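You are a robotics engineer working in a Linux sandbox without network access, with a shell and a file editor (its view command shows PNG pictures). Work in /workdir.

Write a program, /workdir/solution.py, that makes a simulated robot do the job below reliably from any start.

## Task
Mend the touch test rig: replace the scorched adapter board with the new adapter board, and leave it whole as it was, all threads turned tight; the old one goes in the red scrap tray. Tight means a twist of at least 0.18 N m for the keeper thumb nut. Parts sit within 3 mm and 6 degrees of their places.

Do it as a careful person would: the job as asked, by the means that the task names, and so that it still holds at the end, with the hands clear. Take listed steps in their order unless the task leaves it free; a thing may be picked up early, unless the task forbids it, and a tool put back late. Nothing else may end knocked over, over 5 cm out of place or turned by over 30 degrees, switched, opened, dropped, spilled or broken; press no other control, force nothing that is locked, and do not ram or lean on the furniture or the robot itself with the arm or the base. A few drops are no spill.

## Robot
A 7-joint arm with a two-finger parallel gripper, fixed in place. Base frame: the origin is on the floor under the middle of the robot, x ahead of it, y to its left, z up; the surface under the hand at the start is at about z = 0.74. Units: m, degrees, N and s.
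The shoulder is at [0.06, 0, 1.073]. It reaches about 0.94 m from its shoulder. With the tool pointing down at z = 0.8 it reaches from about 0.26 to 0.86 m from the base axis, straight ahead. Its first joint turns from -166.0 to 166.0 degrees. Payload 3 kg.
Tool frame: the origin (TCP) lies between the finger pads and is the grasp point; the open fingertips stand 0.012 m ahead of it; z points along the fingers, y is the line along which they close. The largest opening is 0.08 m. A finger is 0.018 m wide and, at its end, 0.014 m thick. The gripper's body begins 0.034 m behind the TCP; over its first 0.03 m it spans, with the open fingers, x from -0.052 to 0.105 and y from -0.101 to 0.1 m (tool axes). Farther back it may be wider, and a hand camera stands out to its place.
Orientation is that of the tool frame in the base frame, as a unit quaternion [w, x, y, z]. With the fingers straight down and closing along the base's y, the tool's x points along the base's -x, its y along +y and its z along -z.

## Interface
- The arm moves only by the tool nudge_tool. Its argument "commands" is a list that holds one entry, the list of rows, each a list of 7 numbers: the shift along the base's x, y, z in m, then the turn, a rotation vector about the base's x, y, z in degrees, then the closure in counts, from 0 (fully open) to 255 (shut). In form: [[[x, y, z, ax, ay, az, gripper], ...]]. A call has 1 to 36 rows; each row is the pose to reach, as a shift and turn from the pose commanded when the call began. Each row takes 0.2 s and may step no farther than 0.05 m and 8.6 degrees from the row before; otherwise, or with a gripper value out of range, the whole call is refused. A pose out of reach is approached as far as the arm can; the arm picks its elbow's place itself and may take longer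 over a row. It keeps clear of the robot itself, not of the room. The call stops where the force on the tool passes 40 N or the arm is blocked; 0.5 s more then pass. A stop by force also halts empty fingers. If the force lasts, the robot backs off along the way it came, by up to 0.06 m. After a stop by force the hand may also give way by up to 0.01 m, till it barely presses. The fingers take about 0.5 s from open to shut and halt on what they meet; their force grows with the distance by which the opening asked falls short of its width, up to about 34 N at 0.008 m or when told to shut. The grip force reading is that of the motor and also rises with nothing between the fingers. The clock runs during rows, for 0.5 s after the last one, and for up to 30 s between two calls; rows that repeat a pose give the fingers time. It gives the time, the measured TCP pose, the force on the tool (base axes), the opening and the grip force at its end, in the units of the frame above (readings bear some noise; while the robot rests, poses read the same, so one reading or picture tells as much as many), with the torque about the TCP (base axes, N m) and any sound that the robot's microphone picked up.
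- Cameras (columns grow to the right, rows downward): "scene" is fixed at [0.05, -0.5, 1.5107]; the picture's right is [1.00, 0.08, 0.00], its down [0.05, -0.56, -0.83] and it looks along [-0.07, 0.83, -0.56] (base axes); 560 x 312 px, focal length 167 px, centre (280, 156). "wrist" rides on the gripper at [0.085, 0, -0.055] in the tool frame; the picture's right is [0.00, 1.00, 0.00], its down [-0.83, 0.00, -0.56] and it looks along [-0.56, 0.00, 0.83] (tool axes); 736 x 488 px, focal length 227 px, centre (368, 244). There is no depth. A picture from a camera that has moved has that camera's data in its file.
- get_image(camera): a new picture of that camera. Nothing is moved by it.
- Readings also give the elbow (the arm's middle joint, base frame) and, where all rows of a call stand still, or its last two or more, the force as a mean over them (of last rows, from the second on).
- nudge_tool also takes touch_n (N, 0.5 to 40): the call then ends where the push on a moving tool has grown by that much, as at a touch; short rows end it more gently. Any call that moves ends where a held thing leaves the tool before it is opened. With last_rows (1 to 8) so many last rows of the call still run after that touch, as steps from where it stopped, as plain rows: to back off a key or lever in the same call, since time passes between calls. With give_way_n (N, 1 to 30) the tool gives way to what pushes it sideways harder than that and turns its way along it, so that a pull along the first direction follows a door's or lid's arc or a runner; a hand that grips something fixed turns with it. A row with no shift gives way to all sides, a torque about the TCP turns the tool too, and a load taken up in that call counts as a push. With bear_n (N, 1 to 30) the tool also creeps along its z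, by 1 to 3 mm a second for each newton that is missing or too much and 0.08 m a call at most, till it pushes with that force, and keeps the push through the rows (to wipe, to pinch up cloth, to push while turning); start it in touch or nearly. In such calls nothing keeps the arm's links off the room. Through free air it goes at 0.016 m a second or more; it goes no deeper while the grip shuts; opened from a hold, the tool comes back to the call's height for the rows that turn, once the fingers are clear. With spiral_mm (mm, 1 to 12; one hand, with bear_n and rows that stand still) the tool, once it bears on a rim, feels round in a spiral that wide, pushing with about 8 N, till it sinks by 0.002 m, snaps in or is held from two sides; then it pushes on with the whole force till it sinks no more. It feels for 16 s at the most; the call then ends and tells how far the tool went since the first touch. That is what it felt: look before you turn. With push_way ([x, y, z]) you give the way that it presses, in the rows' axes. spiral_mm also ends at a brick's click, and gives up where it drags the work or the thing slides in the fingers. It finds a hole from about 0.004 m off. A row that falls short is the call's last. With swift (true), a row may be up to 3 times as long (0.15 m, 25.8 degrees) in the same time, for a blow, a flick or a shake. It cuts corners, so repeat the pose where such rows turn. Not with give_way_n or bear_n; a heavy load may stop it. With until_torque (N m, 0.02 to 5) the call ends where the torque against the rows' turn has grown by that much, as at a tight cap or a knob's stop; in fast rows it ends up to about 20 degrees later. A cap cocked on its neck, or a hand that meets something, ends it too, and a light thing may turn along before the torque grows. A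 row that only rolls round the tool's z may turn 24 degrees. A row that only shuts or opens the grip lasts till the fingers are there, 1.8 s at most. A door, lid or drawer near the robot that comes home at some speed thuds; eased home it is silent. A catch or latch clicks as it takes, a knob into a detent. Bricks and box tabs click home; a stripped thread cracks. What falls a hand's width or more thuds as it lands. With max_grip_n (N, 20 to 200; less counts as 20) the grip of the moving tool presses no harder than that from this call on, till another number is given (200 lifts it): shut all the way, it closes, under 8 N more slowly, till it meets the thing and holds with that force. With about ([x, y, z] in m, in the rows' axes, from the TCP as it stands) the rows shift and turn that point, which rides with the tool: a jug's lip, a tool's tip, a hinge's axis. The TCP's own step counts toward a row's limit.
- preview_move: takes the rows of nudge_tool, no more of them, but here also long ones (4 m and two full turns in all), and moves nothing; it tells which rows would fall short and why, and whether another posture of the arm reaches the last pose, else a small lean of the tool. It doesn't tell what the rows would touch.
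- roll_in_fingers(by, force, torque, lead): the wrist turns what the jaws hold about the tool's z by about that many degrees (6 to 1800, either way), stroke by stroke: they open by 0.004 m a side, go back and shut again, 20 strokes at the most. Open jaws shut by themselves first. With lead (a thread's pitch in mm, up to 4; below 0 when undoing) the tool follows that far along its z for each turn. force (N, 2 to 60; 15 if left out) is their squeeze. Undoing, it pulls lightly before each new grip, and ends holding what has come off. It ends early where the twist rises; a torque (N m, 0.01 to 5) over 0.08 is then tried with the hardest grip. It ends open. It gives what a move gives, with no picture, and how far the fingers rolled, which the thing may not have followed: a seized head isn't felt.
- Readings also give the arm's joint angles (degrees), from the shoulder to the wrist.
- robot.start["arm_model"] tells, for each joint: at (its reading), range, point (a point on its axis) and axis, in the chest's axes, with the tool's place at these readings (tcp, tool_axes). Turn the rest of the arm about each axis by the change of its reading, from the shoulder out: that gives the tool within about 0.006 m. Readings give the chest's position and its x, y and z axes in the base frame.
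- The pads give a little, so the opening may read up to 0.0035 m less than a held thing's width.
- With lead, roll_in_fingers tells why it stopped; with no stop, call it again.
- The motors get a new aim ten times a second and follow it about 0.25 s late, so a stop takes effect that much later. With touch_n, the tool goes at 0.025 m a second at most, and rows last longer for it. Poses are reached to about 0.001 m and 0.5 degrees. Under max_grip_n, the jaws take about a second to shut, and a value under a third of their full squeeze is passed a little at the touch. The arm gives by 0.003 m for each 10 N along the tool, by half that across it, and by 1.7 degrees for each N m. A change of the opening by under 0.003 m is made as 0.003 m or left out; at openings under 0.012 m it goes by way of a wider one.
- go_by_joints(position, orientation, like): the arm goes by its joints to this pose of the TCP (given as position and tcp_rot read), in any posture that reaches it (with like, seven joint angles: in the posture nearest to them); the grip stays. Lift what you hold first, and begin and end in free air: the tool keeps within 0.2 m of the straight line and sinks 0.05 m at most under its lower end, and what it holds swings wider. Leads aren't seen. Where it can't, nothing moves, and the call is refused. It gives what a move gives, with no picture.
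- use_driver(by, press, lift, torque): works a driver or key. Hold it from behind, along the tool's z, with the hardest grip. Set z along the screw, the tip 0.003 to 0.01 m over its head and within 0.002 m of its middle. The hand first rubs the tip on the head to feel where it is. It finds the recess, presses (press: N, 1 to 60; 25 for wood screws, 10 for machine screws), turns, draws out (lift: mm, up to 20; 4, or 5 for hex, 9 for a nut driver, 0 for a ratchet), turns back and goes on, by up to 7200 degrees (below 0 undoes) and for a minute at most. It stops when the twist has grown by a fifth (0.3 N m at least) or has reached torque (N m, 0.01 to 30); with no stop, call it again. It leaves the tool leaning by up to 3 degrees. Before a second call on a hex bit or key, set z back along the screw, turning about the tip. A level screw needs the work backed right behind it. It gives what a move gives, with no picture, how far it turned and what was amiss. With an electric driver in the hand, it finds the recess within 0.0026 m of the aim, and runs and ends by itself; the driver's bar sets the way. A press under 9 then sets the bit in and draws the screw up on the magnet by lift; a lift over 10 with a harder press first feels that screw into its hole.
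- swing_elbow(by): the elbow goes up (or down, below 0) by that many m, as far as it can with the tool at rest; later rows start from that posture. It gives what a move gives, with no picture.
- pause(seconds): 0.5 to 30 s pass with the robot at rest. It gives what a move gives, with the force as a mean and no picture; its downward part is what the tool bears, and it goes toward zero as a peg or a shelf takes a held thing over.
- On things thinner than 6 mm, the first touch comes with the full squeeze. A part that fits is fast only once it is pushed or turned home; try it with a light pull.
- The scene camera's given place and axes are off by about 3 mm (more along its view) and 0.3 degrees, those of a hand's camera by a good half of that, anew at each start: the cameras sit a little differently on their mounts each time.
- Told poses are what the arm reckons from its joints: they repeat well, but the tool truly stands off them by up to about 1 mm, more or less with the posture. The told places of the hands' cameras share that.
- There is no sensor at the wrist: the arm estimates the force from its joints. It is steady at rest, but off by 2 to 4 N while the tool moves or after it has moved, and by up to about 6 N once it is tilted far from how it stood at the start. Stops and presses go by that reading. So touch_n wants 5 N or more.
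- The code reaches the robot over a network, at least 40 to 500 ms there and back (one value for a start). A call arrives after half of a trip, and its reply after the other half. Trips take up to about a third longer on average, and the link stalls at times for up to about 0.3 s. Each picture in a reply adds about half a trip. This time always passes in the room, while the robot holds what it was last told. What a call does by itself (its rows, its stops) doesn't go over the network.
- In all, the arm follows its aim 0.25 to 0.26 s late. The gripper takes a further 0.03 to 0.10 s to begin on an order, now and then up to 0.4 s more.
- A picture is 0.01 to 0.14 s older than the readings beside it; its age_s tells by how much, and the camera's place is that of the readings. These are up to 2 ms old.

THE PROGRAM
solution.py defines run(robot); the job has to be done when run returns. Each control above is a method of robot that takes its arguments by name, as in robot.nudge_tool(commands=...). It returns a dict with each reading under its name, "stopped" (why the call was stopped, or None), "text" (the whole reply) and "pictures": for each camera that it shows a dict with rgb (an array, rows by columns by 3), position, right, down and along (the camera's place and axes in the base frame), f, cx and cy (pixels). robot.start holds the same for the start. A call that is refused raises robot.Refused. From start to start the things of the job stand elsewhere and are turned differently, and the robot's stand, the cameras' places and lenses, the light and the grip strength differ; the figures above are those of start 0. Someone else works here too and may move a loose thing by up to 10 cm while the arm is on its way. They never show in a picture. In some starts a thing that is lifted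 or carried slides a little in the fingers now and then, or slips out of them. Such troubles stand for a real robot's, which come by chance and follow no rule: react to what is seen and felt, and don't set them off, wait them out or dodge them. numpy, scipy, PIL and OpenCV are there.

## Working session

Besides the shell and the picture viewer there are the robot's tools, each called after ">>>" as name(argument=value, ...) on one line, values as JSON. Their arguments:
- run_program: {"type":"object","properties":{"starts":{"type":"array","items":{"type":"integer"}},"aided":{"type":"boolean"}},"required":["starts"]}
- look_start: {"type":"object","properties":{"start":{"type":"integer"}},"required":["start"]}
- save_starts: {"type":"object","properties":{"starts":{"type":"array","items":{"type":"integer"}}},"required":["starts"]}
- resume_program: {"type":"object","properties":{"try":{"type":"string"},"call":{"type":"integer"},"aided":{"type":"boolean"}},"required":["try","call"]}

Start 0 reads:
clock: 0.0
position: [0.3369, 0.4469, 1.0687]
tcp_rot: [0.0, -0.001, 1.0, 0.0]
ft_force: [0.0, 0.0, 0.0]
ft_torque: [0.0, 0.0, 0.0]
grip_width: 0.08
gripper_force: 0.1
joint angles: [58.1, -3.5, 0.1, 123.0, 0.0, 60.5, 58.2]
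elbow: [0.0931, 0.0541, 1.393]
chest position: [0.0001, 0.0001, 1.0729]
chest axes: [[1.0, 0.0, 0.0], [0.0, 1.0, 0.0], [0.0, 0.0, 1.0]]
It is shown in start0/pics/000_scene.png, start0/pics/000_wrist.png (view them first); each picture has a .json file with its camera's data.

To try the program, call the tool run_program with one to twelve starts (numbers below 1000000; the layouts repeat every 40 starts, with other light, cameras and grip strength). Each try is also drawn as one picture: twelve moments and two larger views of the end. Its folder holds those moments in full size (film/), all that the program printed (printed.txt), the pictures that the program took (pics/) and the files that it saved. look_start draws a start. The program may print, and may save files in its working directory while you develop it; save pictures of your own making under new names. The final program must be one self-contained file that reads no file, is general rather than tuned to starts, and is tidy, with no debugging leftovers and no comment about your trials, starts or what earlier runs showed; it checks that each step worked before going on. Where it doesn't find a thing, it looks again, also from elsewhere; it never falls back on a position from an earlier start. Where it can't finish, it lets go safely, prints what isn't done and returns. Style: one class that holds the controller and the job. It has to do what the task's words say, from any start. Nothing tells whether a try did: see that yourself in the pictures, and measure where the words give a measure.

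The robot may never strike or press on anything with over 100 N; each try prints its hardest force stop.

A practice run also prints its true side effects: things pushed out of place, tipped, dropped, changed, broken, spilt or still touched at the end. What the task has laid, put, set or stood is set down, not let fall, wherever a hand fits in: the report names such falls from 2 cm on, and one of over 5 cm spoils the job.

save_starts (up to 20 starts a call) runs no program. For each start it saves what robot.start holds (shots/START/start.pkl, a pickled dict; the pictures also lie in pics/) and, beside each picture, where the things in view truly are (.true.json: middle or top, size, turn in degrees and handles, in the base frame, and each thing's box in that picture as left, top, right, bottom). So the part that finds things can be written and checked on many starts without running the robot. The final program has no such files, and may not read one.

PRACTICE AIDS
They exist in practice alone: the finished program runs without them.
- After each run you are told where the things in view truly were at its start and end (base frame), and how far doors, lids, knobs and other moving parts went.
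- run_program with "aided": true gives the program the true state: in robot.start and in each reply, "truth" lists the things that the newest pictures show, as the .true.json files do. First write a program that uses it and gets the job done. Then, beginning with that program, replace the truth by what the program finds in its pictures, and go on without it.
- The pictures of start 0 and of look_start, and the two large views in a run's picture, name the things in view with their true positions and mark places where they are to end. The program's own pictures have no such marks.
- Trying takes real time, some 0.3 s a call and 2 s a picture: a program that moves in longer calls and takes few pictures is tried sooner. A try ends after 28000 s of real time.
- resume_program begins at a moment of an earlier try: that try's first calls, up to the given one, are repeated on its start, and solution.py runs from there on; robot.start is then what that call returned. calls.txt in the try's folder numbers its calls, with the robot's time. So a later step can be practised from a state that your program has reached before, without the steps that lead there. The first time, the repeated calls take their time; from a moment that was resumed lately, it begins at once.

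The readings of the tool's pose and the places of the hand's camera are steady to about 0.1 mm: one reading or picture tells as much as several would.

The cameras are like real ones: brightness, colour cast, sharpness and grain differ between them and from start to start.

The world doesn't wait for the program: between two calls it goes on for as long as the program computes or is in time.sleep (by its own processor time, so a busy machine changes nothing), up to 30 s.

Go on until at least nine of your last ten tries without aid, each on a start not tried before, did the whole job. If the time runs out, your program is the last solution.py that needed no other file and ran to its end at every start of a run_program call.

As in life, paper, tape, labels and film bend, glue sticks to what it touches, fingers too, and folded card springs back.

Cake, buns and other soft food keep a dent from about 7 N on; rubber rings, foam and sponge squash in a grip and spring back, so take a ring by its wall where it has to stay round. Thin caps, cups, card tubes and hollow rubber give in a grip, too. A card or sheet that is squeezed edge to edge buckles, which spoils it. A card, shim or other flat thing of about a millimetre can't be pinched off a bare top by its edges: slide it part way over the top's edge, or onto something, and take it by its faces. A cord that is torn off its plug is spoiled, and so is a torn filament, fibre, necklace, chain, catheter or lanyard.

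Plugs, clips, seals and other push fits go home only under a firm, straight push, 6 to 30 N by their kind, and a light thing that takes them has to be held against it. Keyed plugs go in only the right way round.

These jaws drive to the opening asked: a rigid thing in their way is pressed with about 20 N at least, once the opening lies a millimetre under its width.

```bash
cd /workdir; ls -laR . | head -50; cat start0/pics/*.json; nproc; free -g; python3 -c "import cv2, numpy, scipy, PIL; print(cv2.__version__, numpy.__version__, scipy.__version__)"
```

```text
.:
total 16
drwxr-xr-x  4 agent agent 4096 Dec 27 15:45 .
drwxr-xr-x 22 root  root  4096 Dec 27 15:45 ..
drwxr-xr-x  2 agent agent 4096 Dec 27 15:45 pics
drwxr-xr-x  3 agent agent 4096 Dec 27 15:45 start0

./pics:
total 8
drwxr-xr-x 2 agent agent 4096 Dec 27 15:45 .
drwxr-xr-x 4 agent agent 4096 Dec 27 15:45 ..

./start0:
total 12
drwxr-xr-x 3 agent agent 4096 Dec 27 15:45 .
drwxr-xr-x 4 agent agent 4096 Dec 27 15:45 ..
drwxr-xr-x 2 agent agent 4096 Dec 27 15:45 pics

./start0/pics:
total 792
drwxr-xr-x 2 agent agent   4096 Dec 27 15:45 .
drwxr-xr-x 3 agent agent   4096 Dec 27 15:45 ..
-rw-r--r-- 1 agent agent    193 Jan  1  1970 000_scene.json
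-rw-r--r-- 1 agent agent 241109 Jan  1  1970 000_scene.png
-rw-r--r-- 1 agent agent    191 Jan  1  1970 000_wrist.json
-rw-r--r-- 1 agent agent 551877 Jan  1  1970 000_wrist.png
{"position": [0.05, -0.5, 1.5107], "right": [0.9966, 0.0827, 0.0], "down": [0.0463, -0.5572, -0.8291], "along": [-0.0686, 0.8263, -0.5591], "f": 167.3, "cx": 280.0, "cy": 156.0, "age_s": 0.026}{"position": [0.2516, 0.4469, 1.124], "right": [-0.002, 1.0, 0.0002], "down": [0.8279, 0.0015, 0.561], "along": [0.561, 0.0013, -0.8279], "f": 226.8, "cx": 368.0, "cy": 244.0, "age_s": 0.021}2
               total        used        free      shared  buff/cache   available
Mem:               3           0           3           0           0           3
Swap:              0           0           0
4.12.0 2.3.5 1.16.1
```

View /workdir/start0/pics/000_scene.png

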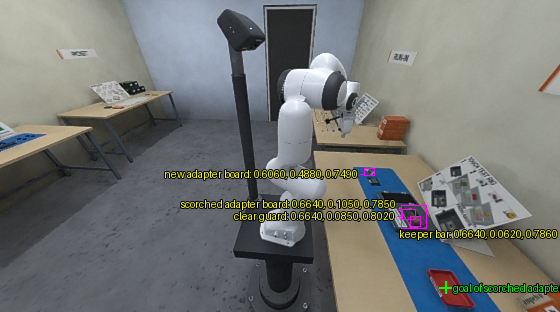

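View /workdir/start0/pics/000_wrist.png

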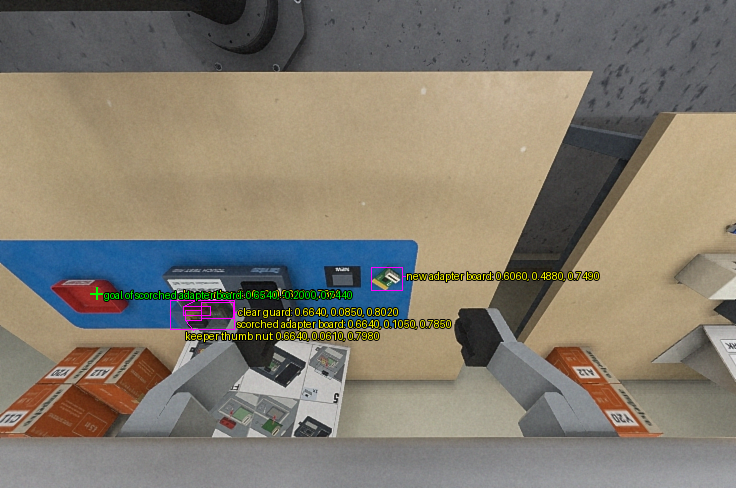

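>>> save_starts(starts=[0,1,2,3,4,5,6,7,8,9,10,11,12,13,14,15,16,17,18,19])

```text
shots/0: start.pkl, pics/000_scene.true.json, pics/000_wrist.true.json
shots/1: start.pkl, pics/000_scene.true.json, pics/000_wrist.true.json
shots/2: start.pkl, pics/000_scene.true.json, pics/000_wrist.true.json
shots/3: start.pkl, pics/000_scene.true.json, pics/000_wrist.true.json
shots/4: start.pkl, pics/000_scene.true.json, pics/000_wrist.true.json
shots/5: start.pkl, pics/000_scene.true.json, pics/000_wrist.true.json
shots/6: start.pkl, pics/000_scene.true.json, pics/000_wrist.true.json
shots/7: start.pkl, pics/000_scene.true.json, pics/000_wrist.true.json
shots/8: start.pkl, pics/000_scene.true.json, pics/000_wrist.true.json
shots/9: start.pkl, pics/000_scene.true.json, pics/000_wrist.true.json
shots/10: start.pkl, pics/000_scene.true.json, pics/000_wrist.true.json
shots/11: start.pkl, pics/000_scene.true.json, pics/000_wrist.true.json
shots/12: start.pkl, pics/000_scene.true.json, pics/000_wrist.true.json
shots/13: start.pkl, pics/000_scene.true.json, pics/000_wrist.true.json
shots/14: start.pkl, pics/000_scene.true.json, pics/000_wrist.true.json
shots/15: start.pkl, pics/000_scene.true.json, pics/000_wrist.true.json
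shots/16: start.pkl, pics/000_scene.true.json, pics/000_wrist.true.json
shots/17: start.pkl, pics/000_scene.true.json, pics/000_wrist.true.json
shots/18: start.pkl, pics/000_scene.true.json, pics/000_wrist.true.json
shots/19: start.pkl, pics/000_scene.true.json, pics/000_wrist.true.json
```

>>> look_start(start=1)

```text
clock: 0.0
position: [0.0726, 0.5284, 1.0301]
tcp_rot: [0.0, 0.0, 1.0, 0.0]
ft_force: [0.0, 0.0, 0.0]
ft_torque: [0.0, 0.0, 0.0]
grip_width: 0.08
gripper_force: 0.1
joint angles: [86.0, -0.7, 2.7, 125.7, 0.1, 54.9, 88.6]
elbow: [0.0619, 0.079, 1.3902]
chest position: [-0.0, -0.0002, 1.0732]
chest axes: [[1.0, 0.0, 0.0], [0.0, 1.0, 0.0], [0.0, 0.0, 1.0]]
pictures: runs/002_start1/pics/000_scene.png, runs/002_start1/pics/000_wrist.png
```

```bash
cd /workdir; cat shots/0/pics/000_scene.true.json; echo; cat shots/0/pics/000_wrist.true.json; echo; python3 -c "
import pickle
d=pickle.load(open('shots/0/start.pkl','rb'))
for k,v in d.items():
    if k=='pictures':
        for c,p in v.items(): print(c,{a:(b if a!='rgb' else b.shape) for a,b in p.items()})
    else: print(k,':',v)
"; ls shots/0/pics
```

```text
{"time_s": 0.0, "things": [{"name": "new adapter board", "centre": [0.606, 0.488, 0.749], "size": [0.056, 0.044, 0.018], "yaw": -41.0, "tilt": 0, "foot_top_z": [0.74, 0.758], "box": [364, 168, 374, 175]}, {"name": "keeper bar", "centre": [0.664, 0.062, 0.786], "size": [0.049, 0.02, 0.009], "yaw": -90.0, "tilt": 0, "foot_top_z": [0.782, 0.791], "box": [410, 216, 420, 226]}, {"name": "keeper thumb nut", "centre": [0.664, 0.061, 0.798], "size": [0.026, 0.026, 0.015], "yaw": -90.0, "tilt": 0, "foot_top_z": [0.791, 0.806]}, {"name": "clear guard", "centre": [0.664, 0.085, 0.802], "size": [0.108, 0.058, 0.051], "yaw": -90.0, "tilt": 0, "foot_top_z": [0.776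, 0.827], "box": [401, 205, 426, 228]}, {"name": "scorched adapter board", "centre": [0.664, 0.105, 0.785], "size": [0.056, 0.044, 0.018], "yaw": -90.0, "tilt": 0, "foot_top_z": [0.776, 0.794], "box": [402, 209, 415, 219]}, {"name": "red scrap tray", "top": [0.654, -0.2, 0.744], "size": [0.104, 0.084], "yaw": -90.0}]}
{"time_s": 0.0, "things": [{"name": "new adapter board", "centre": [0.606, 0.488, 0.749], "size": [0.056, 0.044, 0.018], "yaw": -41.0, "tilt": 0, "foot_top_z": [0.74, 0.758], "box": [371, 267, 402, 290]}, {"name": "keeper bar", "centre": [0.664, 0.062, 0.786], "size": [0.049, 0.02, 0.009], "yaw": -90.0, "tilt": 0, "foot_top_z": [0.782, 0.791], "box": [183, 306, 210, 315]}, {"name": "keeper thumb nut", "centre": [0.664, 0.061, 0.798], "size": [0.026, 0.026, 0.015], "yaw": -90.0, "tilt": 0, "foot_top_z": [0.791, 0.806], "box": [185, 310, 201, 320]}, {"name": "clear guard", "centre": [0.664, 0.085, 0.802], "size": [0.108, 0.058, 0.051], "yaw": -90.0, "tilt": 0, "foot_top_z": [0.776, 0.827], "box": [170, 300, 234, 329]}, {"name": "scorched adapter board", "centre": [0.664, 0.105, 0.785], "size": [0.056, 0.044, 0.018], "yaw": -90.0, "tilt": 0, "foot_top_z": [0.776, 0.794], "box": [201, 302, 233, 318]}, {"name": "red scrap tray", "top": [0.654, -0.2, 0.744], "size": [0.104, 0.084], "yaw": -90.0}]}
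stopped : None
text : clock: 0.0
position: [0.3369, 0.4469, 1.0687]
tcp_rot: [0.0, -0.001, 1.0, 0.0]
ft_force: [0.0, 0.0, 0.0]
ft_torque: [0.0, 0.0, 0.0]
grip_width: 0.08
gripper_force: 0.1
joint angles: [58.1, -3.5, 0.1, 123.0, 0.0, 60.5, 58.2]
elbow: [0.0931, 0.0541, 1.393]
chest position: [0.0001, 0.0001, 1.0729]
chest axes: [[1.0, 0.0, 0.0], [0.0, 1.0, 0.0], [0.0, 0.0, 1.0]]
clock : 0.0
position : [0.3369, 0.4469, 1.0687]
tcp_rot : [0.0, -0.001, 1.0, 0.0]
ft_force : [0.0, 0.0, 0.0]
ft_torque : [0.0, 0.0, 0.0]
grip_width : 0.08
gripper_force : 0.1
joint angles : [58.1, -3.5, 0.1, 123.0, 0.0, 60.5, 58.2]
elbow : [0.0931, 0.0541, 1.393]
chest position : [0.0001, 0.0001, 1.0729]
chest axes : [[1.0, 0.0, 0.0], [0.0, 1.0, 0.0], [0.0, 0.0, 1.0]]
scene {'position': array([ 0.05  , -0.5   ,  1.5107]), 'right': array([0.9966, 0.0827, 0.    ]), 'down': array([ 0.0463, -0.5572, -0.8291]), 'along': array([-0.0686,  0.8263, -0.5591]), 'f': 167.3, 'cx': 280.0, 'cy': 156.0, 'age_s': 0.026, 'rgb': (312, 560, 3)}
wrist {'position': array([0.2516, 0.4469, 1.124 ]), 'right': array([-2.e-03,  1.e+00,  2.e-04]), 'down': array([0.8279, 0.0015, 0.561 ]), 'along': array([ 0.561 ,  0.0013, -0.8279]), 'f': 226.8, 'cx': 368.0, 'cy': 244.0, 'age_s': 0.021, 'rgb': (488, 736, 3)}
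arm_model : {'at': [58.08, -3.5, 0.14, 123.05, -0.02, 60.47, 58.18], 'range': [[-164.0, 164.0], [-99.0, 99.0], [-164.0, 164.0], [6.0, 174.0], [-164.0, 164.0], [-33.0, 179.0], [-209.0, 119.0]], 'point': [[0.06, 0.0, 0.0], [0.06, 0.0, 0.0], [0.0498, -0.0164, 0.3154], [0.0932, 0.0536, 0.3204], [0.2905, 0.3722, 0.2028], [0.2905, 0.3722, 0.2028], [0.3369, 0.4469, 0.0958]], 'axis': [[0.0, 0.0, 1.0], [-0.8488, 0.5287, 0.0], [-0.0323, -0.0518, 0.9981], [-0.8501, 0.5267, -0.0001], [0.4582, 0.7395, -0.4932], [-0.8502, 0.5265, -0.0005], [0.0003, -0.0005, -1.0]], 'slides': [False, False, False, False, False, False, False], 'tcp': [0.3369, 0.4469, -0.0042], 'tool_axes': [[-1.0, -0.0009, -0.0003], [-0.0009, 1.0, -0.0005], [0.0003, -0.0005, -1.0]]}
000_scene.json
000_scene.png
000_scene.true.json
000_wrist.json
000_wrist.png
000_wrist.true.json
```

View /workdir/runs/002_start1/pics/000_scene.png

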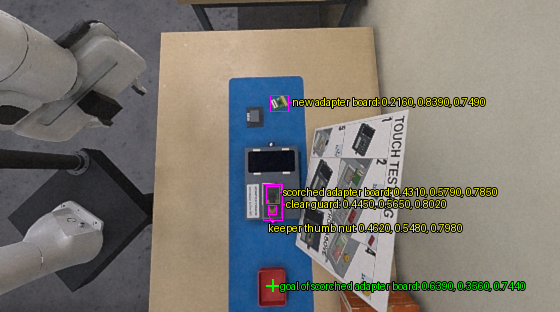

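View /workdir/runs/002_start1/pics/000_wrist.png

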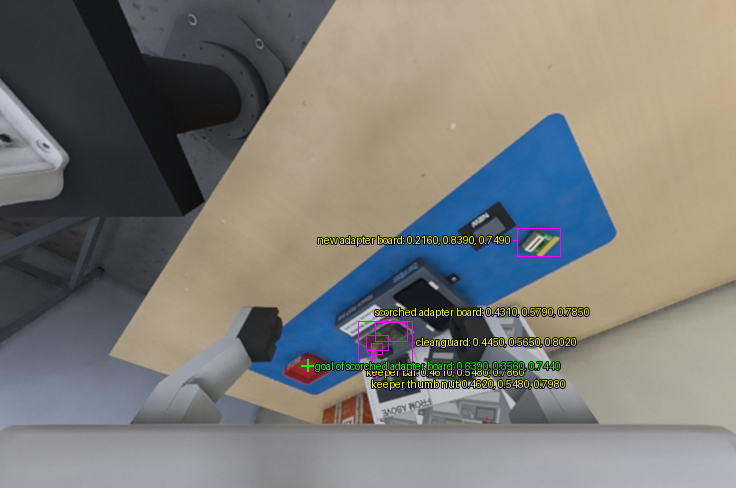

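>>> save_starts(starts=[20,21,22,23,24,25,26,27,28,29,30,31,32,33,34,35,36,37,38,39])

```text
shots/20: start.pkl, pics/000_scene.true.json, pics/000_wrist.true.json
shots/21: start.pkl, pics/000_scene.true.json, pics/000_wrist.true.json
shots/22: start.pkl, pics/000_scene.true.json, pics/000_wrist.true.json
shots/23: start.pkl, pics/000_scene.true.json, pics/000_wrist.true.json
shots/24: start.pkl, pics/000_scene.true.json, pics/000_wrist.true.json
shots/25: start.pkl, pics/000_scene.true.json, pics/000_wrist.true.json
shots/26: start.pkl, pics/000_scene.true.json, pics/000_wrist.true.json
shots/27: start.pkl, pics/000_scene.true.json, pics/000_wrist.true.json
shots/28: start.pkl, pics/000_scene.true.json, pics/000_wrist.true.json
shots/29: start.pkl, pics/000_scene.true.json, pics/000_wrist.true.json
shots/30: start.pkl, pics/000_scene.true.json, pics/000_wrist.true.json
shots/31: start.pkl, pics/000_scene.true.json, pics/000_wrist.true.json
shots/32: start.pkl, pics/000_scene.true.json, pics/000_wrist.true.json
shots/33: start.pkl, pics/000_scene.true.json, pics/000_wrist.true.json
shots/34: start.pkl, pics/000_scene.true.json, pics/000_wrist.true.json
shots/35: start.pkl, pics/000_scene.true.json, pics/000_wrist.true.json
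shots/36: start.pkl, pics/000_scene.true.json, pics/000_wrist.true.json
shots/37: start.pkl, pics/000_scene.true.json, pics/000_wrist.true.json
shots/38: start.pkl, pics/000_scene.true.json, pics/000_wrist.true.json
shots/39: start.pkl, pics/000_scene.true.json, pics/000_wrist.true.json
```

```bash
cd /workdir; cat > summ.py <<'E'
import pickle,json,numpy as np
for s in range(40):
    d=pickle.load(open(f'shots/{s}/start.pkl','rb'))
    T={}
    for c in ('scene','wrist'):
        try:
            for t in json.load(open(f'shots/{s}/pics/000_{c}.true.json'))['things']: T[t['name']]=t
        except Exception as e: pass
    def f(n):
        if n not in T: return '-'
        t=T[n]; c=t.get('centre',t.get('top')); return f"{c[0]:.3f},{c[1]:.3f},{c[2]:.3f} {t['yaw']:.0f}"
    print(s,'tcp',d['position'],'| new',f('new adapter board'),'| old',f('scorched adapter board'),'| nut',f('keeper thumb nut'),'| tray',f('red scrap tray'),'| ch',d['chest position'][2], len(T))
E
python3 summ.py
```

```text
0 tcp [0.3369, 0.4469, 1.0687] | new 0.606,0.488,0.749 -41 | old 0.664,0.105,0.785 -90 | nut 0.664,0.061,0.798 -90 | tray 0.654,-0.200,0.744 -90 | ch 1.0729 6
1 tcp [0.0726, 0.5284, 1.0301] | new 0.216,0.839,0.749 69 | old 0.431,0.579,0.785 -45 | nut 0.462,0.548,0.798 -45 | tray 0.639,0.356,0.744 -45 | ch 1.0732 6
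2 tcp [0.4032, 0.0772, 1.1072] | new 0.549,0.245,0.749 -44 | old 0.664,0.005,0.785 -90 | nut 0.664,-0.039,0.798 -90 | tray 0.654,-0.300,0.744 -90 | ch 1.0729 6
3 tcp [0.1835, 0.333, 1.0241] | new 0.244,0.698,0.749 -65 | old 0.431,0.579,0.785 -45 | nut 0.462,0.548,0.798 -45 | tray 0.639,0.356,0.744 -45 | ch 1.0731 6
4 tcp [0.2698, 0.3859, 1.0159] | new 0.248,0.824,0.749 -97 | old 0.501,0.579,0.785 -45 | nut 0.533,0.548,0.798 -45 | tray 0.710,0.356,0.744 -45 | ch 1.0731 6
5 tcp [-0.0223, 0.3909, 1.037] | new 0.263,0.727,0.751 -134 | old 0.466,0.544,0.785 -45 | nut 0.497,0.513,0.798 -45 | tray 0.675,0.321,0.744 -45 | ch 1.0731 6
6 tcp [0.4037, 0.1245, 1.0563] | new 0.623,0.536,0.755 -79 | old 0.664,0.205,0.785 -90 | nut 0.664,0.161,0.798 -90 | tray 0.654,-0.100,0.744 -90 | ch 1.0729 6
7 tcp [0.4683, 0.1257, 1.0547] | new 0.211,0.699,0.749 23 | old 0.431,0.650,0.785 -45 | nut 0.462,0.619,0.798 -45 | tray 0.639,0.427,0.744 -45 | ch 1.0732 6
8 tcp [0.364, 0.3207, 1.0949] | new 0.188,0.800,0.749 -80 | old 0.501,0.579,0.785 -45 | nut 0.532,0.548,0.798 -45 | tray 0.710,0.356,0.744 -45 | ch 1.0732 6
9 tcp [0.4593, 0.1852, 1.0928] | new 0.342,0.696,0.749 63 | old 0.572,0.438,0.785 -45 | nut 0.603,0.406,0.798 -45 | tray 0.781,0.215,0.744 -45 | ch 1.0732 6
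10 tcp [0.4159, 0.3147, 1.031] | new 0.705,0.331,0.749 30 | old 0.664,0.105,0.785 -90 | nut 0.664,0.061,0.798 -90 | tray 0.654,-0.200,0.744 -90 | ch 1.073 6
11 tcp [0.4327, 0.1108, 1.0559] | new 0.560,0.523,0.749 -46 | old 0.664,0.155,0.785 -90 | nut 0.664,0.111,0.798 -90 | tray 0.654,-0.150,0.744 -90 | ch 1.073 6
12 tcp [0.4681, 0.1712, 1.0264] | new 0.220,0.785,0.751 58 | old 0.501,0.579,0.785 -45 | nut 0.532,0.548,0.798 -45 | tray 0.710,0.356,0.752 -45 | ch 1.073 6
13 tcp [0.3959, -0.1386, 1.0397] | new 0.674,0.361,0.751 -110 | old 0.664,0.155,0.785 -90 | nut 0.664,0.111,0.798 -90 | tray 0.654,-0.150,0.752 -90 | ch 1.0729 6
14 tcp [0.1578, 0.4427, 1.0725] | new 0.144,0.665,0.749 138 | old 0.466,0.544,0.785 -45 | nut 0.497,0.513,0.798 -45 | tray 0.675,0.321,0.744 -45 | ch 1.0731 6
15 tcp [0.3326, 0.3993, 1.0655] | new 0.331,0.657,0.751 26 | old 0.537,0.544,0.785 -45 | nut 0.568,0.513,0.798 -45 | tray 0.745,0.321,0.744 -45 | ch 1.0731 6
16 tcp [0.0707, 0.4099, 1.0979] | new 0.283,0.815,0.749 22 | old 0.395,0.614,0.785 -45 | nut 0.426,0.583,0.798 -45 | tray 0.604,0.392,0.744 -45 | ch 1.0729 6
17 tcp [0.3483, -0.3026, 1.0383] | new 0.687,-0.253,0.749 85 | old 0.579,-0.430,0.785 -135 | nut 0.548,-0.462,0.798 -135 | tray 0.357,-0.639,0.752 -135 | ch 1.0729 6
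18 tcp [0.3844, -0.2609, 1.0589] | new 0.517,0.305,0.749 65 | old 0.664,0.005,0.785 -90 | nut 0.664,-0.039,0.798 -90 | tray 0.654,-0.300,0.752 -90 | ch 1.0728 6
19 tcp [0.0812, 0.4981, 1.0588] | new 0.254,0.612,0.749 25 | old 0.466,0.544,0.785 -45 | nut 0.497,0.513,0.798 -45 | tray 0.675,0.321,0.744 -45 | ch 1.0729 6
20 tcp [0.3904, 0.325, 1.022] | new 0.296,0.689,0.751 -176 | old 0.501,0.579,0.785 -45 | nut 0.533,0.548,0.798 -45 | tray 0.710,0.356,0.752 -45 | ch 1.073 6
21 tcp [0.4013, 0.1055, 1.0609] | new 0.171,0.738,0.749 -130 | old 0.466,0.544,0.785 -45 | nut 0.497,0.513,0.798 -45 | tray 0.675,0.321,0.744 -45 | ch 1.0729 6
22 tcp [0.3869, 0.2926, 1.036] | new 0.824,0.255,0.749 82 | old 0.764,0.055,0.785 -90 | nut - | tray 0.754,-0.250,0.744 -90 | ch 1.0731 5
23 tcp [0.3616, -0.2189, 1.0983] | new 0.577,0.473,0.756 19 | old 0.664,0.155,0.785 -90 | nut 0.664,0.111,0.798 -90 | tray 0.654,-0.150,0.744 -90 | ch 1.0729 6
24 tcp [0.3905, -0.0699, 1.089] | new 0.822,0.356,0.749 125 | old 0.764,0.155,0.785 -90 | nut 0.764,0.111,0.798 -90 | tray 0.754,-0.150,0.744 -90 | ch 1.0731 6
25 tcp [-0.0404, 0.4658, 1.0102] | new 0.219,0.737,0.749 -2 | old 0.431,0.650,0.785 -45 | nut 0.462,0.619,0.798 -45 | tray 0.639,0.427,0.744 -45 | ch 1.0731 6
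26 tcp [0.371, 0.2754, 1.103] | new 0.650,0.247,0.749 17 | old 0.614,0.005,0.785 -90 | nut 0.614,-0.039,0.798 -90 | tray 0.604,-0.300,0.744 -90 | ch 1.073 6
27 tcp [0.4269, 0.1516, 1.0089] | new 0.191,0.743,0.751 153 | old 0.431,0.650,0.785 -45 | nut 0.462,0.619,0.798 -45 | tray 0.639,0.427,0.752 -45 | ch 1.0729 6
28 tcp [0.4561, 0.307, 1.0576] | new 0.683,0.498,0.749 33 | old 0.664,0.255,0.785 -90 | nut 0.664,0.211,0.798 -90 | tray 0.654,-0.050,0.744 -90 | ch 1.073 6
29 tcp [0.2434, 0.3428, 1.0421] | new 0.110,0.750,0.749 -172 | old 0.431,0.579,0.785 -45 | nut 0.462,0.548,0.798 -45 | tray 0.639,0.356,0.744 -45 | ch 1.0731 6
30 tcp [0.3912, 0.4003, 1.0319] | new 0.082,0.774,0.753 -176 | old 0.360,0.650,0.785 -45 | nut 0.391,0.619,0.798 -45 | tray 0.569,0.427,0.752 -45 | ch 1.0729 6
31 tcp [0.4371, 0.2106, 1.0832] | new 0.226,0.795,0.749 107 | old 0.395,0.614,0.785 -45 | nut 0.426,0.583,0.798 -45 | tray 0.604,0.392,0.752 -45 | ch 1.073 6
32 tcp [0.4265, -0.2074, 1.0535] | new 0.472,0.548,0.749 169 | old 0.614,0.205,0.785 -90 | nut 0.614,0.161,0.798 -90 | tray 0.604,-0.100,0.752 -90 | ch 1.0732 6
33 tcp [0.1846, 0.4007, 1.0301] | new 0.223,0.803,0.749 -119 | old 0.501,0.579,0.785 -45 | nut 0.533,0.548,0.798 -45 | tray 0.710,0.356,0.744 -45 | ch 1.073 6
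34 tcp [0.3828, -0.1979, 1.0333] | new 0.590,0.450,0.751 -15 | old 0.664,0.105,0.785 -90 | nut - | tray 0.654,-0.200,0.752 -90 | ch 1.0729 5
35 tcp [0.3841, -0.1057, 1.0727] | new 0.829,-0.094,0.749 80 | old 0.579,-0.360,0.785 -135 | nut 0.548,-0.391,0.798 -135 | tray 0.357,-0.568,0.744 -135 | ch 1.073 6
36 tcp [0.4804, 0.0668, 1.0587] | new 0.324,0.698,0.761 75 | old 0.537,0.544,0.785 -45 | nut 0.568,0.513,0.798 -45 | tray 0.745,0.321,0.744 -45 | ch 1.0731 6
37 tcp [0.4683, 0.1266, 1.0319] | new 0.182,0.668,0.749 111 | old 0.501,0.508,0.785 -45 | nut 0.532,0.477,0.798 -45 | tray 0.710,0.286,0.752 -45 | ch 1.0731 6
38 tcp [0.4219, -0.078, 1.0416] | new 0.558,0.315,0.749 -147 | old 0.664,0.105,0.785 -90 | nut 0.664,0.061,0.798 -90 | tray 0.654,-0.200,0.752 -90 | ch 1.073 6
39 tcp [0.3989, -0.1079, 1.0259] | new 0.702,0.333,0.749 153 | old 0.664,0.105,0.785 -90 | nut 0.664,0.061,0.798 -90 | tray 0.654,-0.200,0.752 -90 | ch 1.0729 6
```

```bash
cd /workdir; mkdir -p v; cat > mont.py <<'E'
import pickle,sys,numpy as np,cv2
def sheet(ims,cols):
    h=max(i.shape[0] for i in ims); w=max(i.shape[1] for i in ims)
    rows=(len(ims)+cols-1)//cols
    S=np.zeros((rows*h,cols*w,3),np.uint8)
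    for k,i in enumerate(ims):
        S[k//cols*h:k//cols*h+i.shape[0],k%cols*w:k%cols*w+i.shape[1]]=i
    return S
if __name__=='__main__':
  for cam,cols,n in (('scene',3,15),('wrist',3,9)):
    ims=[]
    for s in range(40):
        d=pickle.load(open(f'shots/{s}/start.pkl','rb'))
        p=d[cam] if cam in d else d['pictures'][cam]
        im=cv2.cvtColor(p['rgb'],cv2.COLOR_RGB2BGR).copy()
        cv2.putText(im,str(s),(5,25),0,0.8,(0,255,255),2)
        ims.append(im)
        if cam=='wrist': print(s,p['f'],p['rgb'].shape, d['pictures']['scene']['f'], d['pictures']['scene']['position'], d['pictures']['scene']['rgb'].shape)
    for k in range(0,40,n): cv2.imwrite(f'v/{cam}_{k//n}.png',sheet(ims[k:k+n],cols))
E
python3 mont.py
```

```text
0 226.8 (488, 736, 3) 167.3 [ 0.05   -0.5     1.5107] (312, 560, 3)
1 226.8 (488, 736, 3) 167.3 [0.4    0.65   1.3507] (312, 560, 3)
2 226.8 (488, 736, 3) 218.8 [0.05   0.65   1.5107] (312, 560, 3)
3 226.8 (488, 736, 3) 225.6 [0.4    0.5    1.3507] (312, 560, 3)
4 226.8 (488, 736, 3) 167.3 [0.4    0.5    1.3507] (312, 560, 3)
5 226.8 (488, 736, 3) 238.2 [0.22   0.65   1.5107] (312, 560, 3)
6 226.8 (488, 736, 3) 220.5 [0.22   0.5    1.3507] (312, 560, 3)
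7 226.8 (488, 736, 3) 172.5 [0.4    0.65   1.3507] (312, 560, 3)
8 226.8 (488, 736, 3) 235.4 [0.05   0.65   1.5107] (312, 560, 3)
9 226.8 (488, 736, 3) 167.3 [0.22   0.5    1.5107] (312, 560, 3)
10 226.8 (488, 736, 3) 223.0 [ 0.05   -0.5     1.5107] (312, 560, 3)
11 226.8 (488, 736, 3) 214.1 [0.22   0.65   1.3507] (312, 560, 3)
12 226.8 (488, 736, 3) 209.9 [0.22   0.65   1.5107] (312, 560, 3)
13 226.8 (488, 736, 3) 242.1 [0.05   0.5    1.5108] (312, 560, 3)
14 226.8 (488, 736, 3) 195.3 [0.0497 0.6487 1.3479] (312, 560, 3)
15 226.8 (488, 736, 3) 195.6 [0.05   0.65   1.5107] (312, 560, 3)
16 226.8 (488, 736, 3) 180.1 [0.4    0.65   1.5107] (312, 560, 3)
17 226.8 (488, 736, 3) 244.6 [0.05   0.65   1.3507] (312, 560, 3)
18 226.8 (488, 736, 3) 246.2 [0.05   0.5    1.5107] (312, 560, 3)
19 226.8 (488, 736, 3) 197.7 [0.05   0.65   1.5107] (312, 560, 3)
20 226.8 (488, 736, 3) 219.8 [0.05   0.5    1.3507] (312, 560, 3)
21 226.8 (488, 736, 3) 188.4 [0.05   0.65   1.5107] (312, 560, 3)
22 226.8 (488, 736, 3) 226.5 [ 0.4    -0.5     1.5107] (312, 560, 3)
23 226.8 (488, 736, 3) 187.6 [0.22   0.5    1.3507] (312, 560, 3)
24 226.8 (488, 736, 3) 218.2 [ 0.22   -0.5     1.5107] (312, 560, 3)
25 226.8 (488, 736, 3) 198.9 [0.4    0.5    1.5107] (312, 560, 3)
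26 226.8 (488, 736, 3) 204.2 [ 0.05   -0.65    1.5107] (312, 560, 3)
27 226.8 (488, 736, 3) 192.0 [0.05   0.5    1.5107] (312, 560, 3)
28 226.8 (488, 736, 3) 204.6 [0.05   0.5    1.3507] (312, 560, 3)
29 226.8 (488, 736, 3) 212.0 [0.05   0.65   1.3507] (312, 560, 3)
30 226.8 (488, 736, 3) 188.3 [0.22   0.65   1.5107] (312, 560, 3)
31 226.8 (488, 736, 3) 215.9 [0.05   0.65   1.5107] (312, 560, 3)
32 226.8 (488, 736, 3) 167.3 [0.4    0.5    1.3507] (312, 560, 3)
33 226.8 (488, 736, 3) 245.8 [0.05   0.5    1.3508] (312, 560, 3)
34 226.8 (488, 736, 3) 203.9 [0.4    0.5    1.5108] (312, 560, 3)
35 226.8 (488, 736, 3) 167.3 [ 0.05   -0.5     1.5107] (312, 560, 3)
36 226.8 (488, 736, 3) 190.6 [0.22   0.65   1.5107] (312, 560, 3)
37 226.8 (488, 736, 3) 232.7 [0.4    0.65   1.5107] (312, 560, 3)
38 226.8 (488, 736, 3) 215.5 [0.05   0.65   1.5107] (312, 560, 3)
39 226.8 (488, 736, 3) 200.3 [0.22   0.5    1.3507] (312, 560, 3)
```

View /workdir/v/scene_0.png

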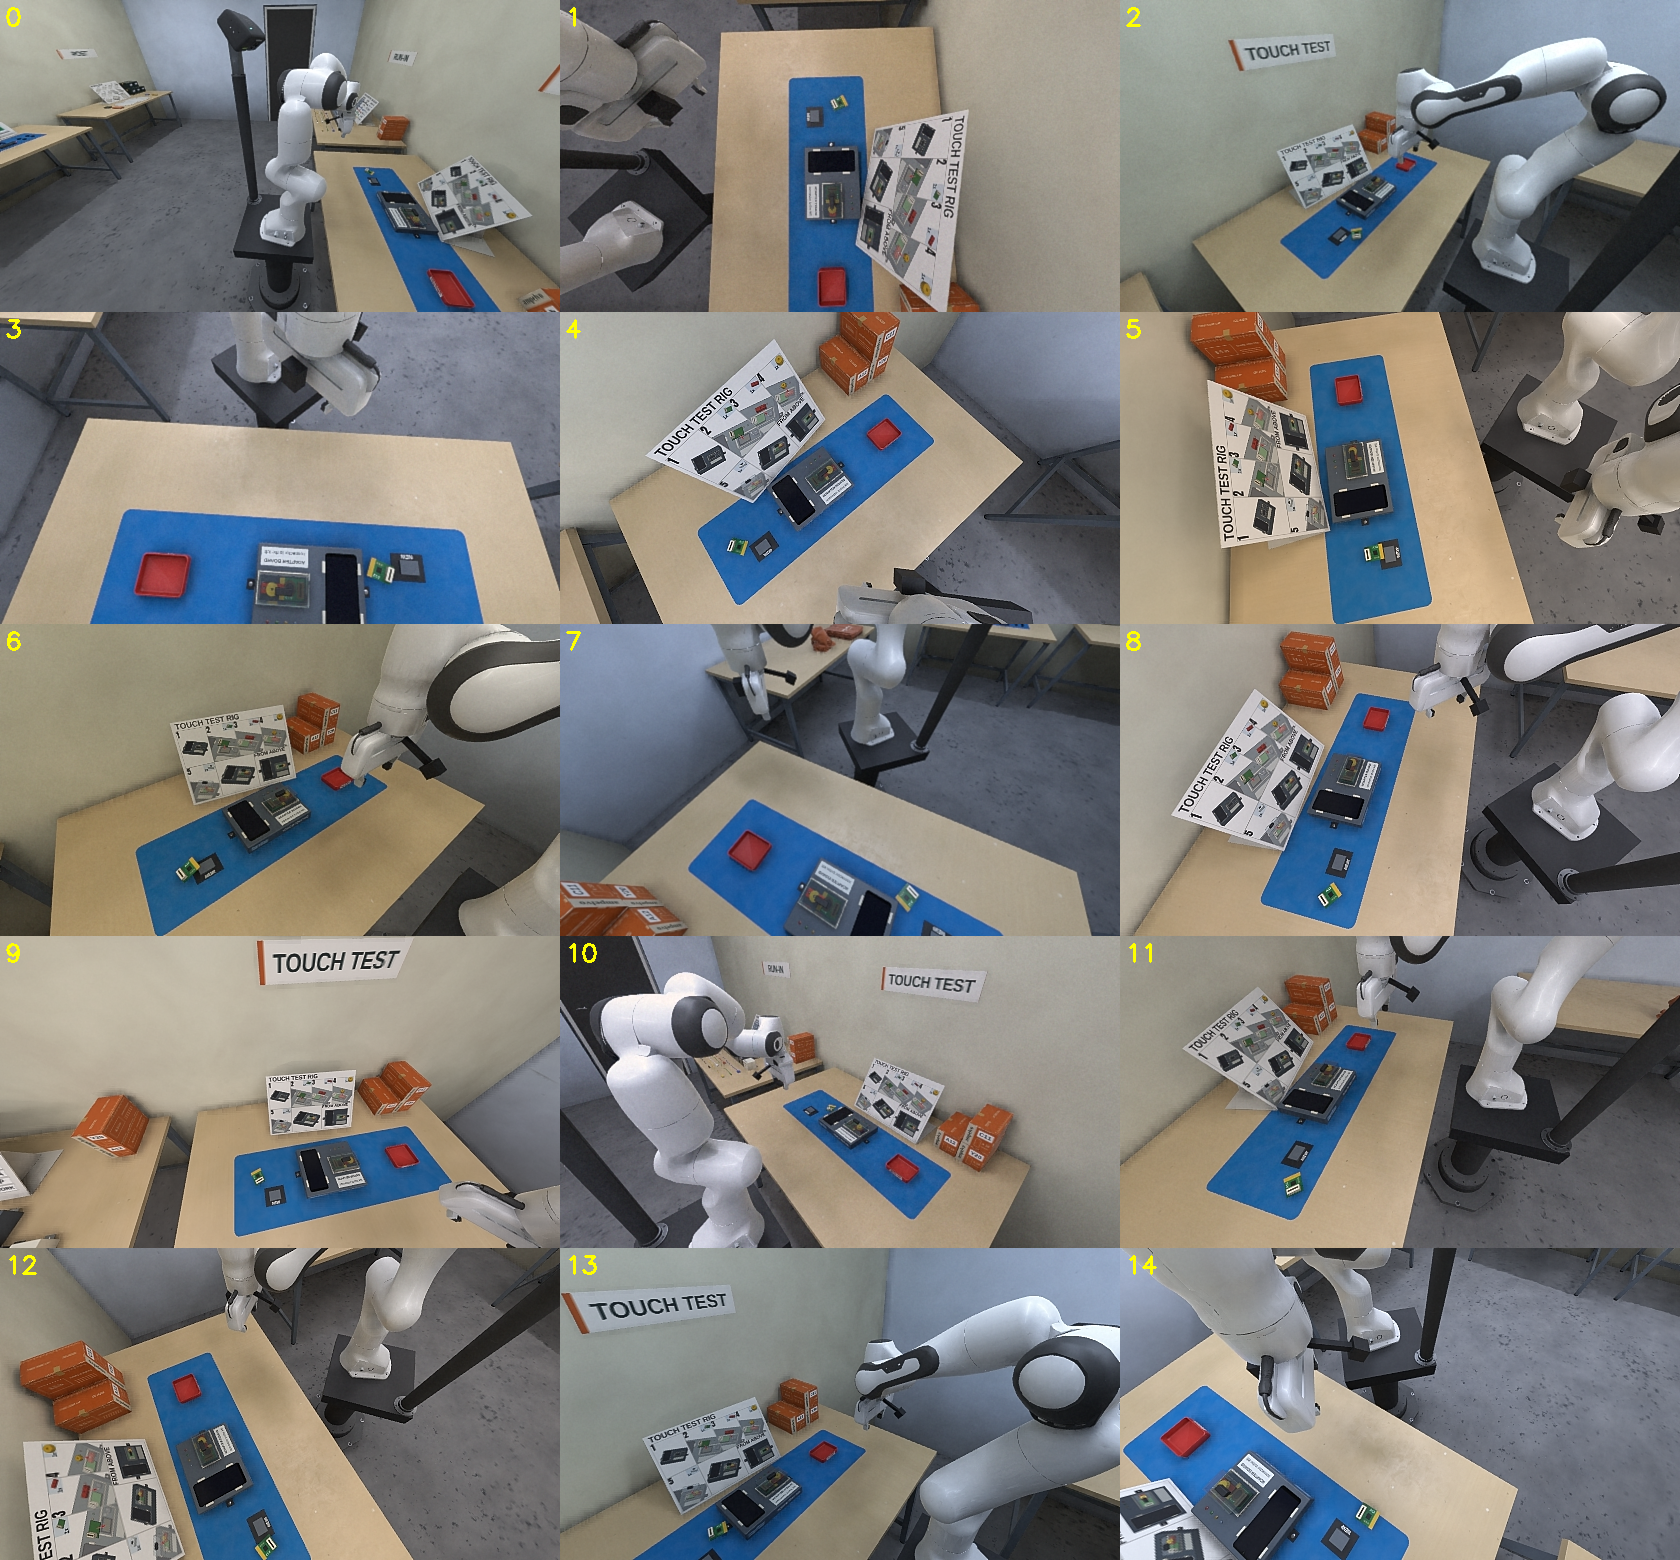

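View /workdir/v/wrist_0.png

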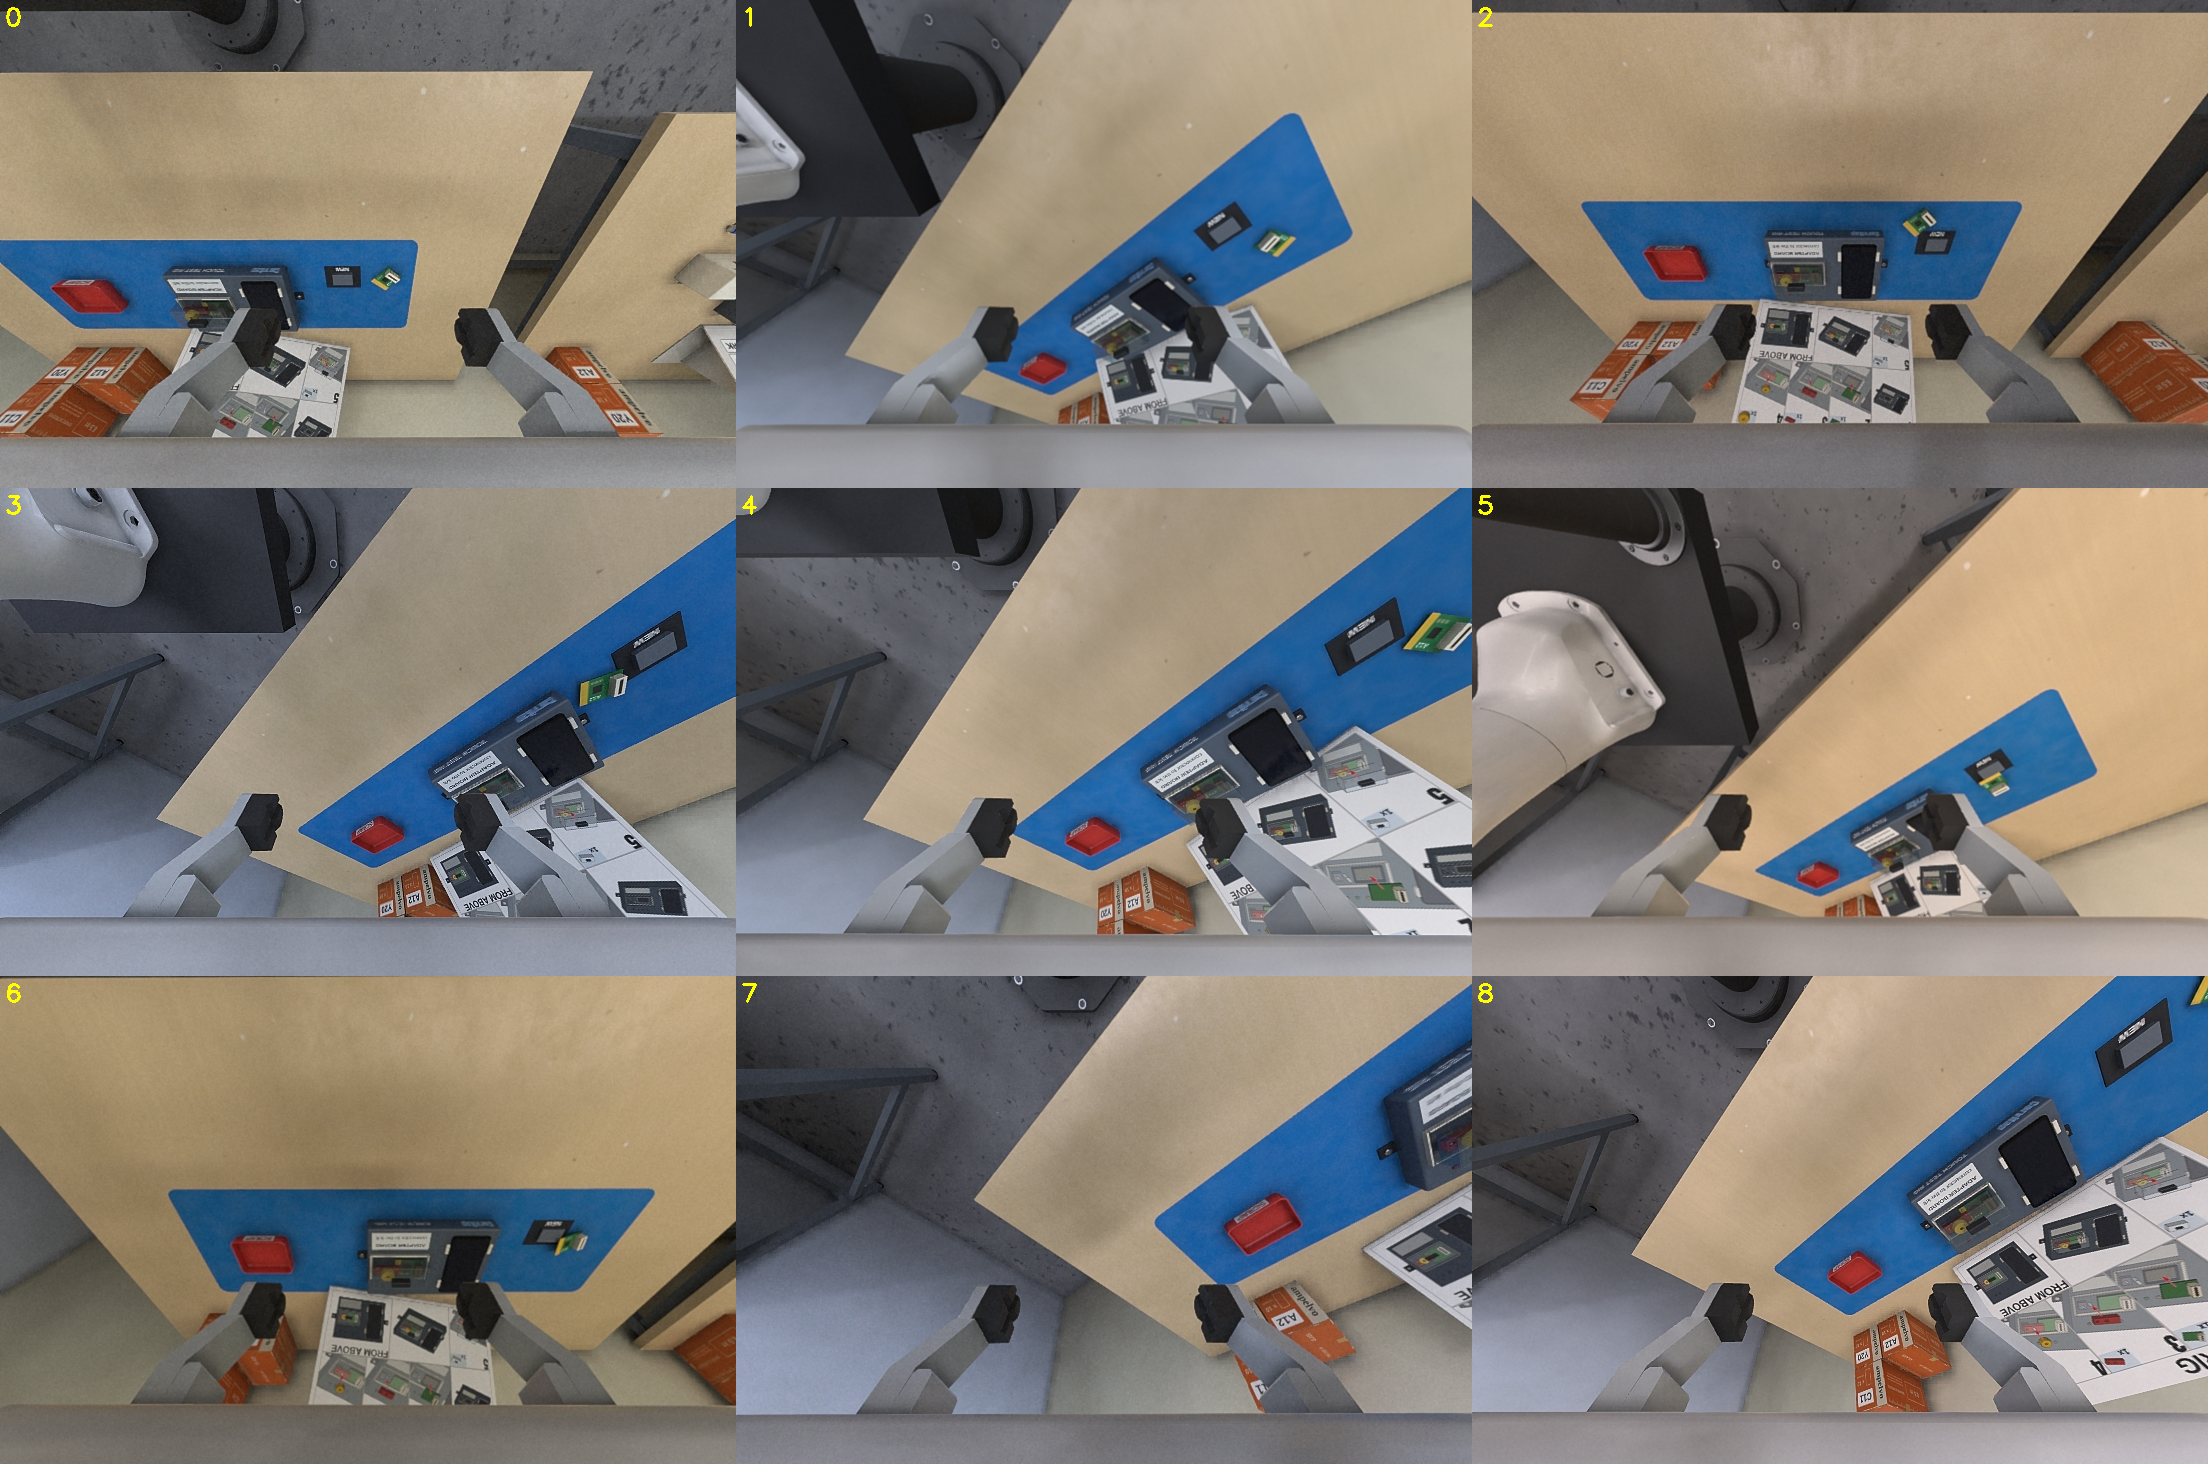

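```bash
cd /workdir; cat > solution.py <<'E'
import numpy as np, os, sys, pickle
from scipy.spatial.transform import Rotation as Rot
def R_of(q): return Rot.from_quat([q[1],q[2],q[3],q[0]]).as_matrix()
DOWN=np.array([[-1,0,0],[0,1,0],[0,0,-1.]])
def ori(yaw,pitch=0):
    return Rot.from_euler('z',yaw,degrees=True).as_matrix()@Rot.from_euler('y',pitch,degrees=True).as_matrix()@DOWN
class C:
    def __init__(s,robot):
        s.r=robot; s.last=robot.start; s.g=0
    def move(s,p,R,**kw):
        p0=np.array(s.last['position']); R0=R_of(s.last['tcp_rot'])
        d=np.array(p)-p0; rv=Rot.from_matrix(R@R0.T).as_rotvec(degrees=True)
        n=int(max(1,np.ceil(np.linalg.norm(d)/0.035),np.ceil(np.linalg.norm(rv)/8)))
        rows=[[*(d*k/n),*(rv*k/n),s.g] for k in range(1,n+1)]
        s.last=s.r.nudge_tool(commands=[[[float(x) for x in r] for r in rows]],**kw)
        print(s.last['text']); print(list(s.last.keys()), list(s.last['pictures'].keys()))
    def pic(s):
        r=s.r.get_image(camera='wrist'); print(r['text'], list(r.keys()))
def run(robot):
    print(os.getcwd(), os.listdir('.'), os.path.exists('/workdir/mont.py'), sys.version)
    c=C(robot)
    c.move([0.60,0.15,1.05],ori(0)); 
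    c.move([0.70,0.15,1.02],ori(0,-45)); c.pic()
    c.move([0.72,0.05,1.02],ori(0,-50)); c.pic()
    c.move([0.72,0.22,1.02],ori(0,-50)); c.pic()
    c.move([0.70,0.22,0.92],ori(0,-45)); c.pic()
    c.move([0.70,0.08,0.92],ori(0,-45)); c.pic()
    c.move([0.664,0.085,0.92],ori(0)); c.pic()
    c.move([0.664,0.085,0.86],ori(0)); c.pic()
    c.move([0.664,0.085,0.90],ori(0)); 
    c.move([0.664,0.085,0.90],ori(60)); c.pic()
    c.move([0.664,0.085,0.90],ori(-60)); c.pic()
    c.move([0.606,0.488,0.90],ori(0)); c.pic()
    c.move([0.606,0.488,0.80],ori(0)); c.pic()
    c.move([0.606,0.488,0.80],ori(50)); c.pic()
E
```

```text
(no output)
```

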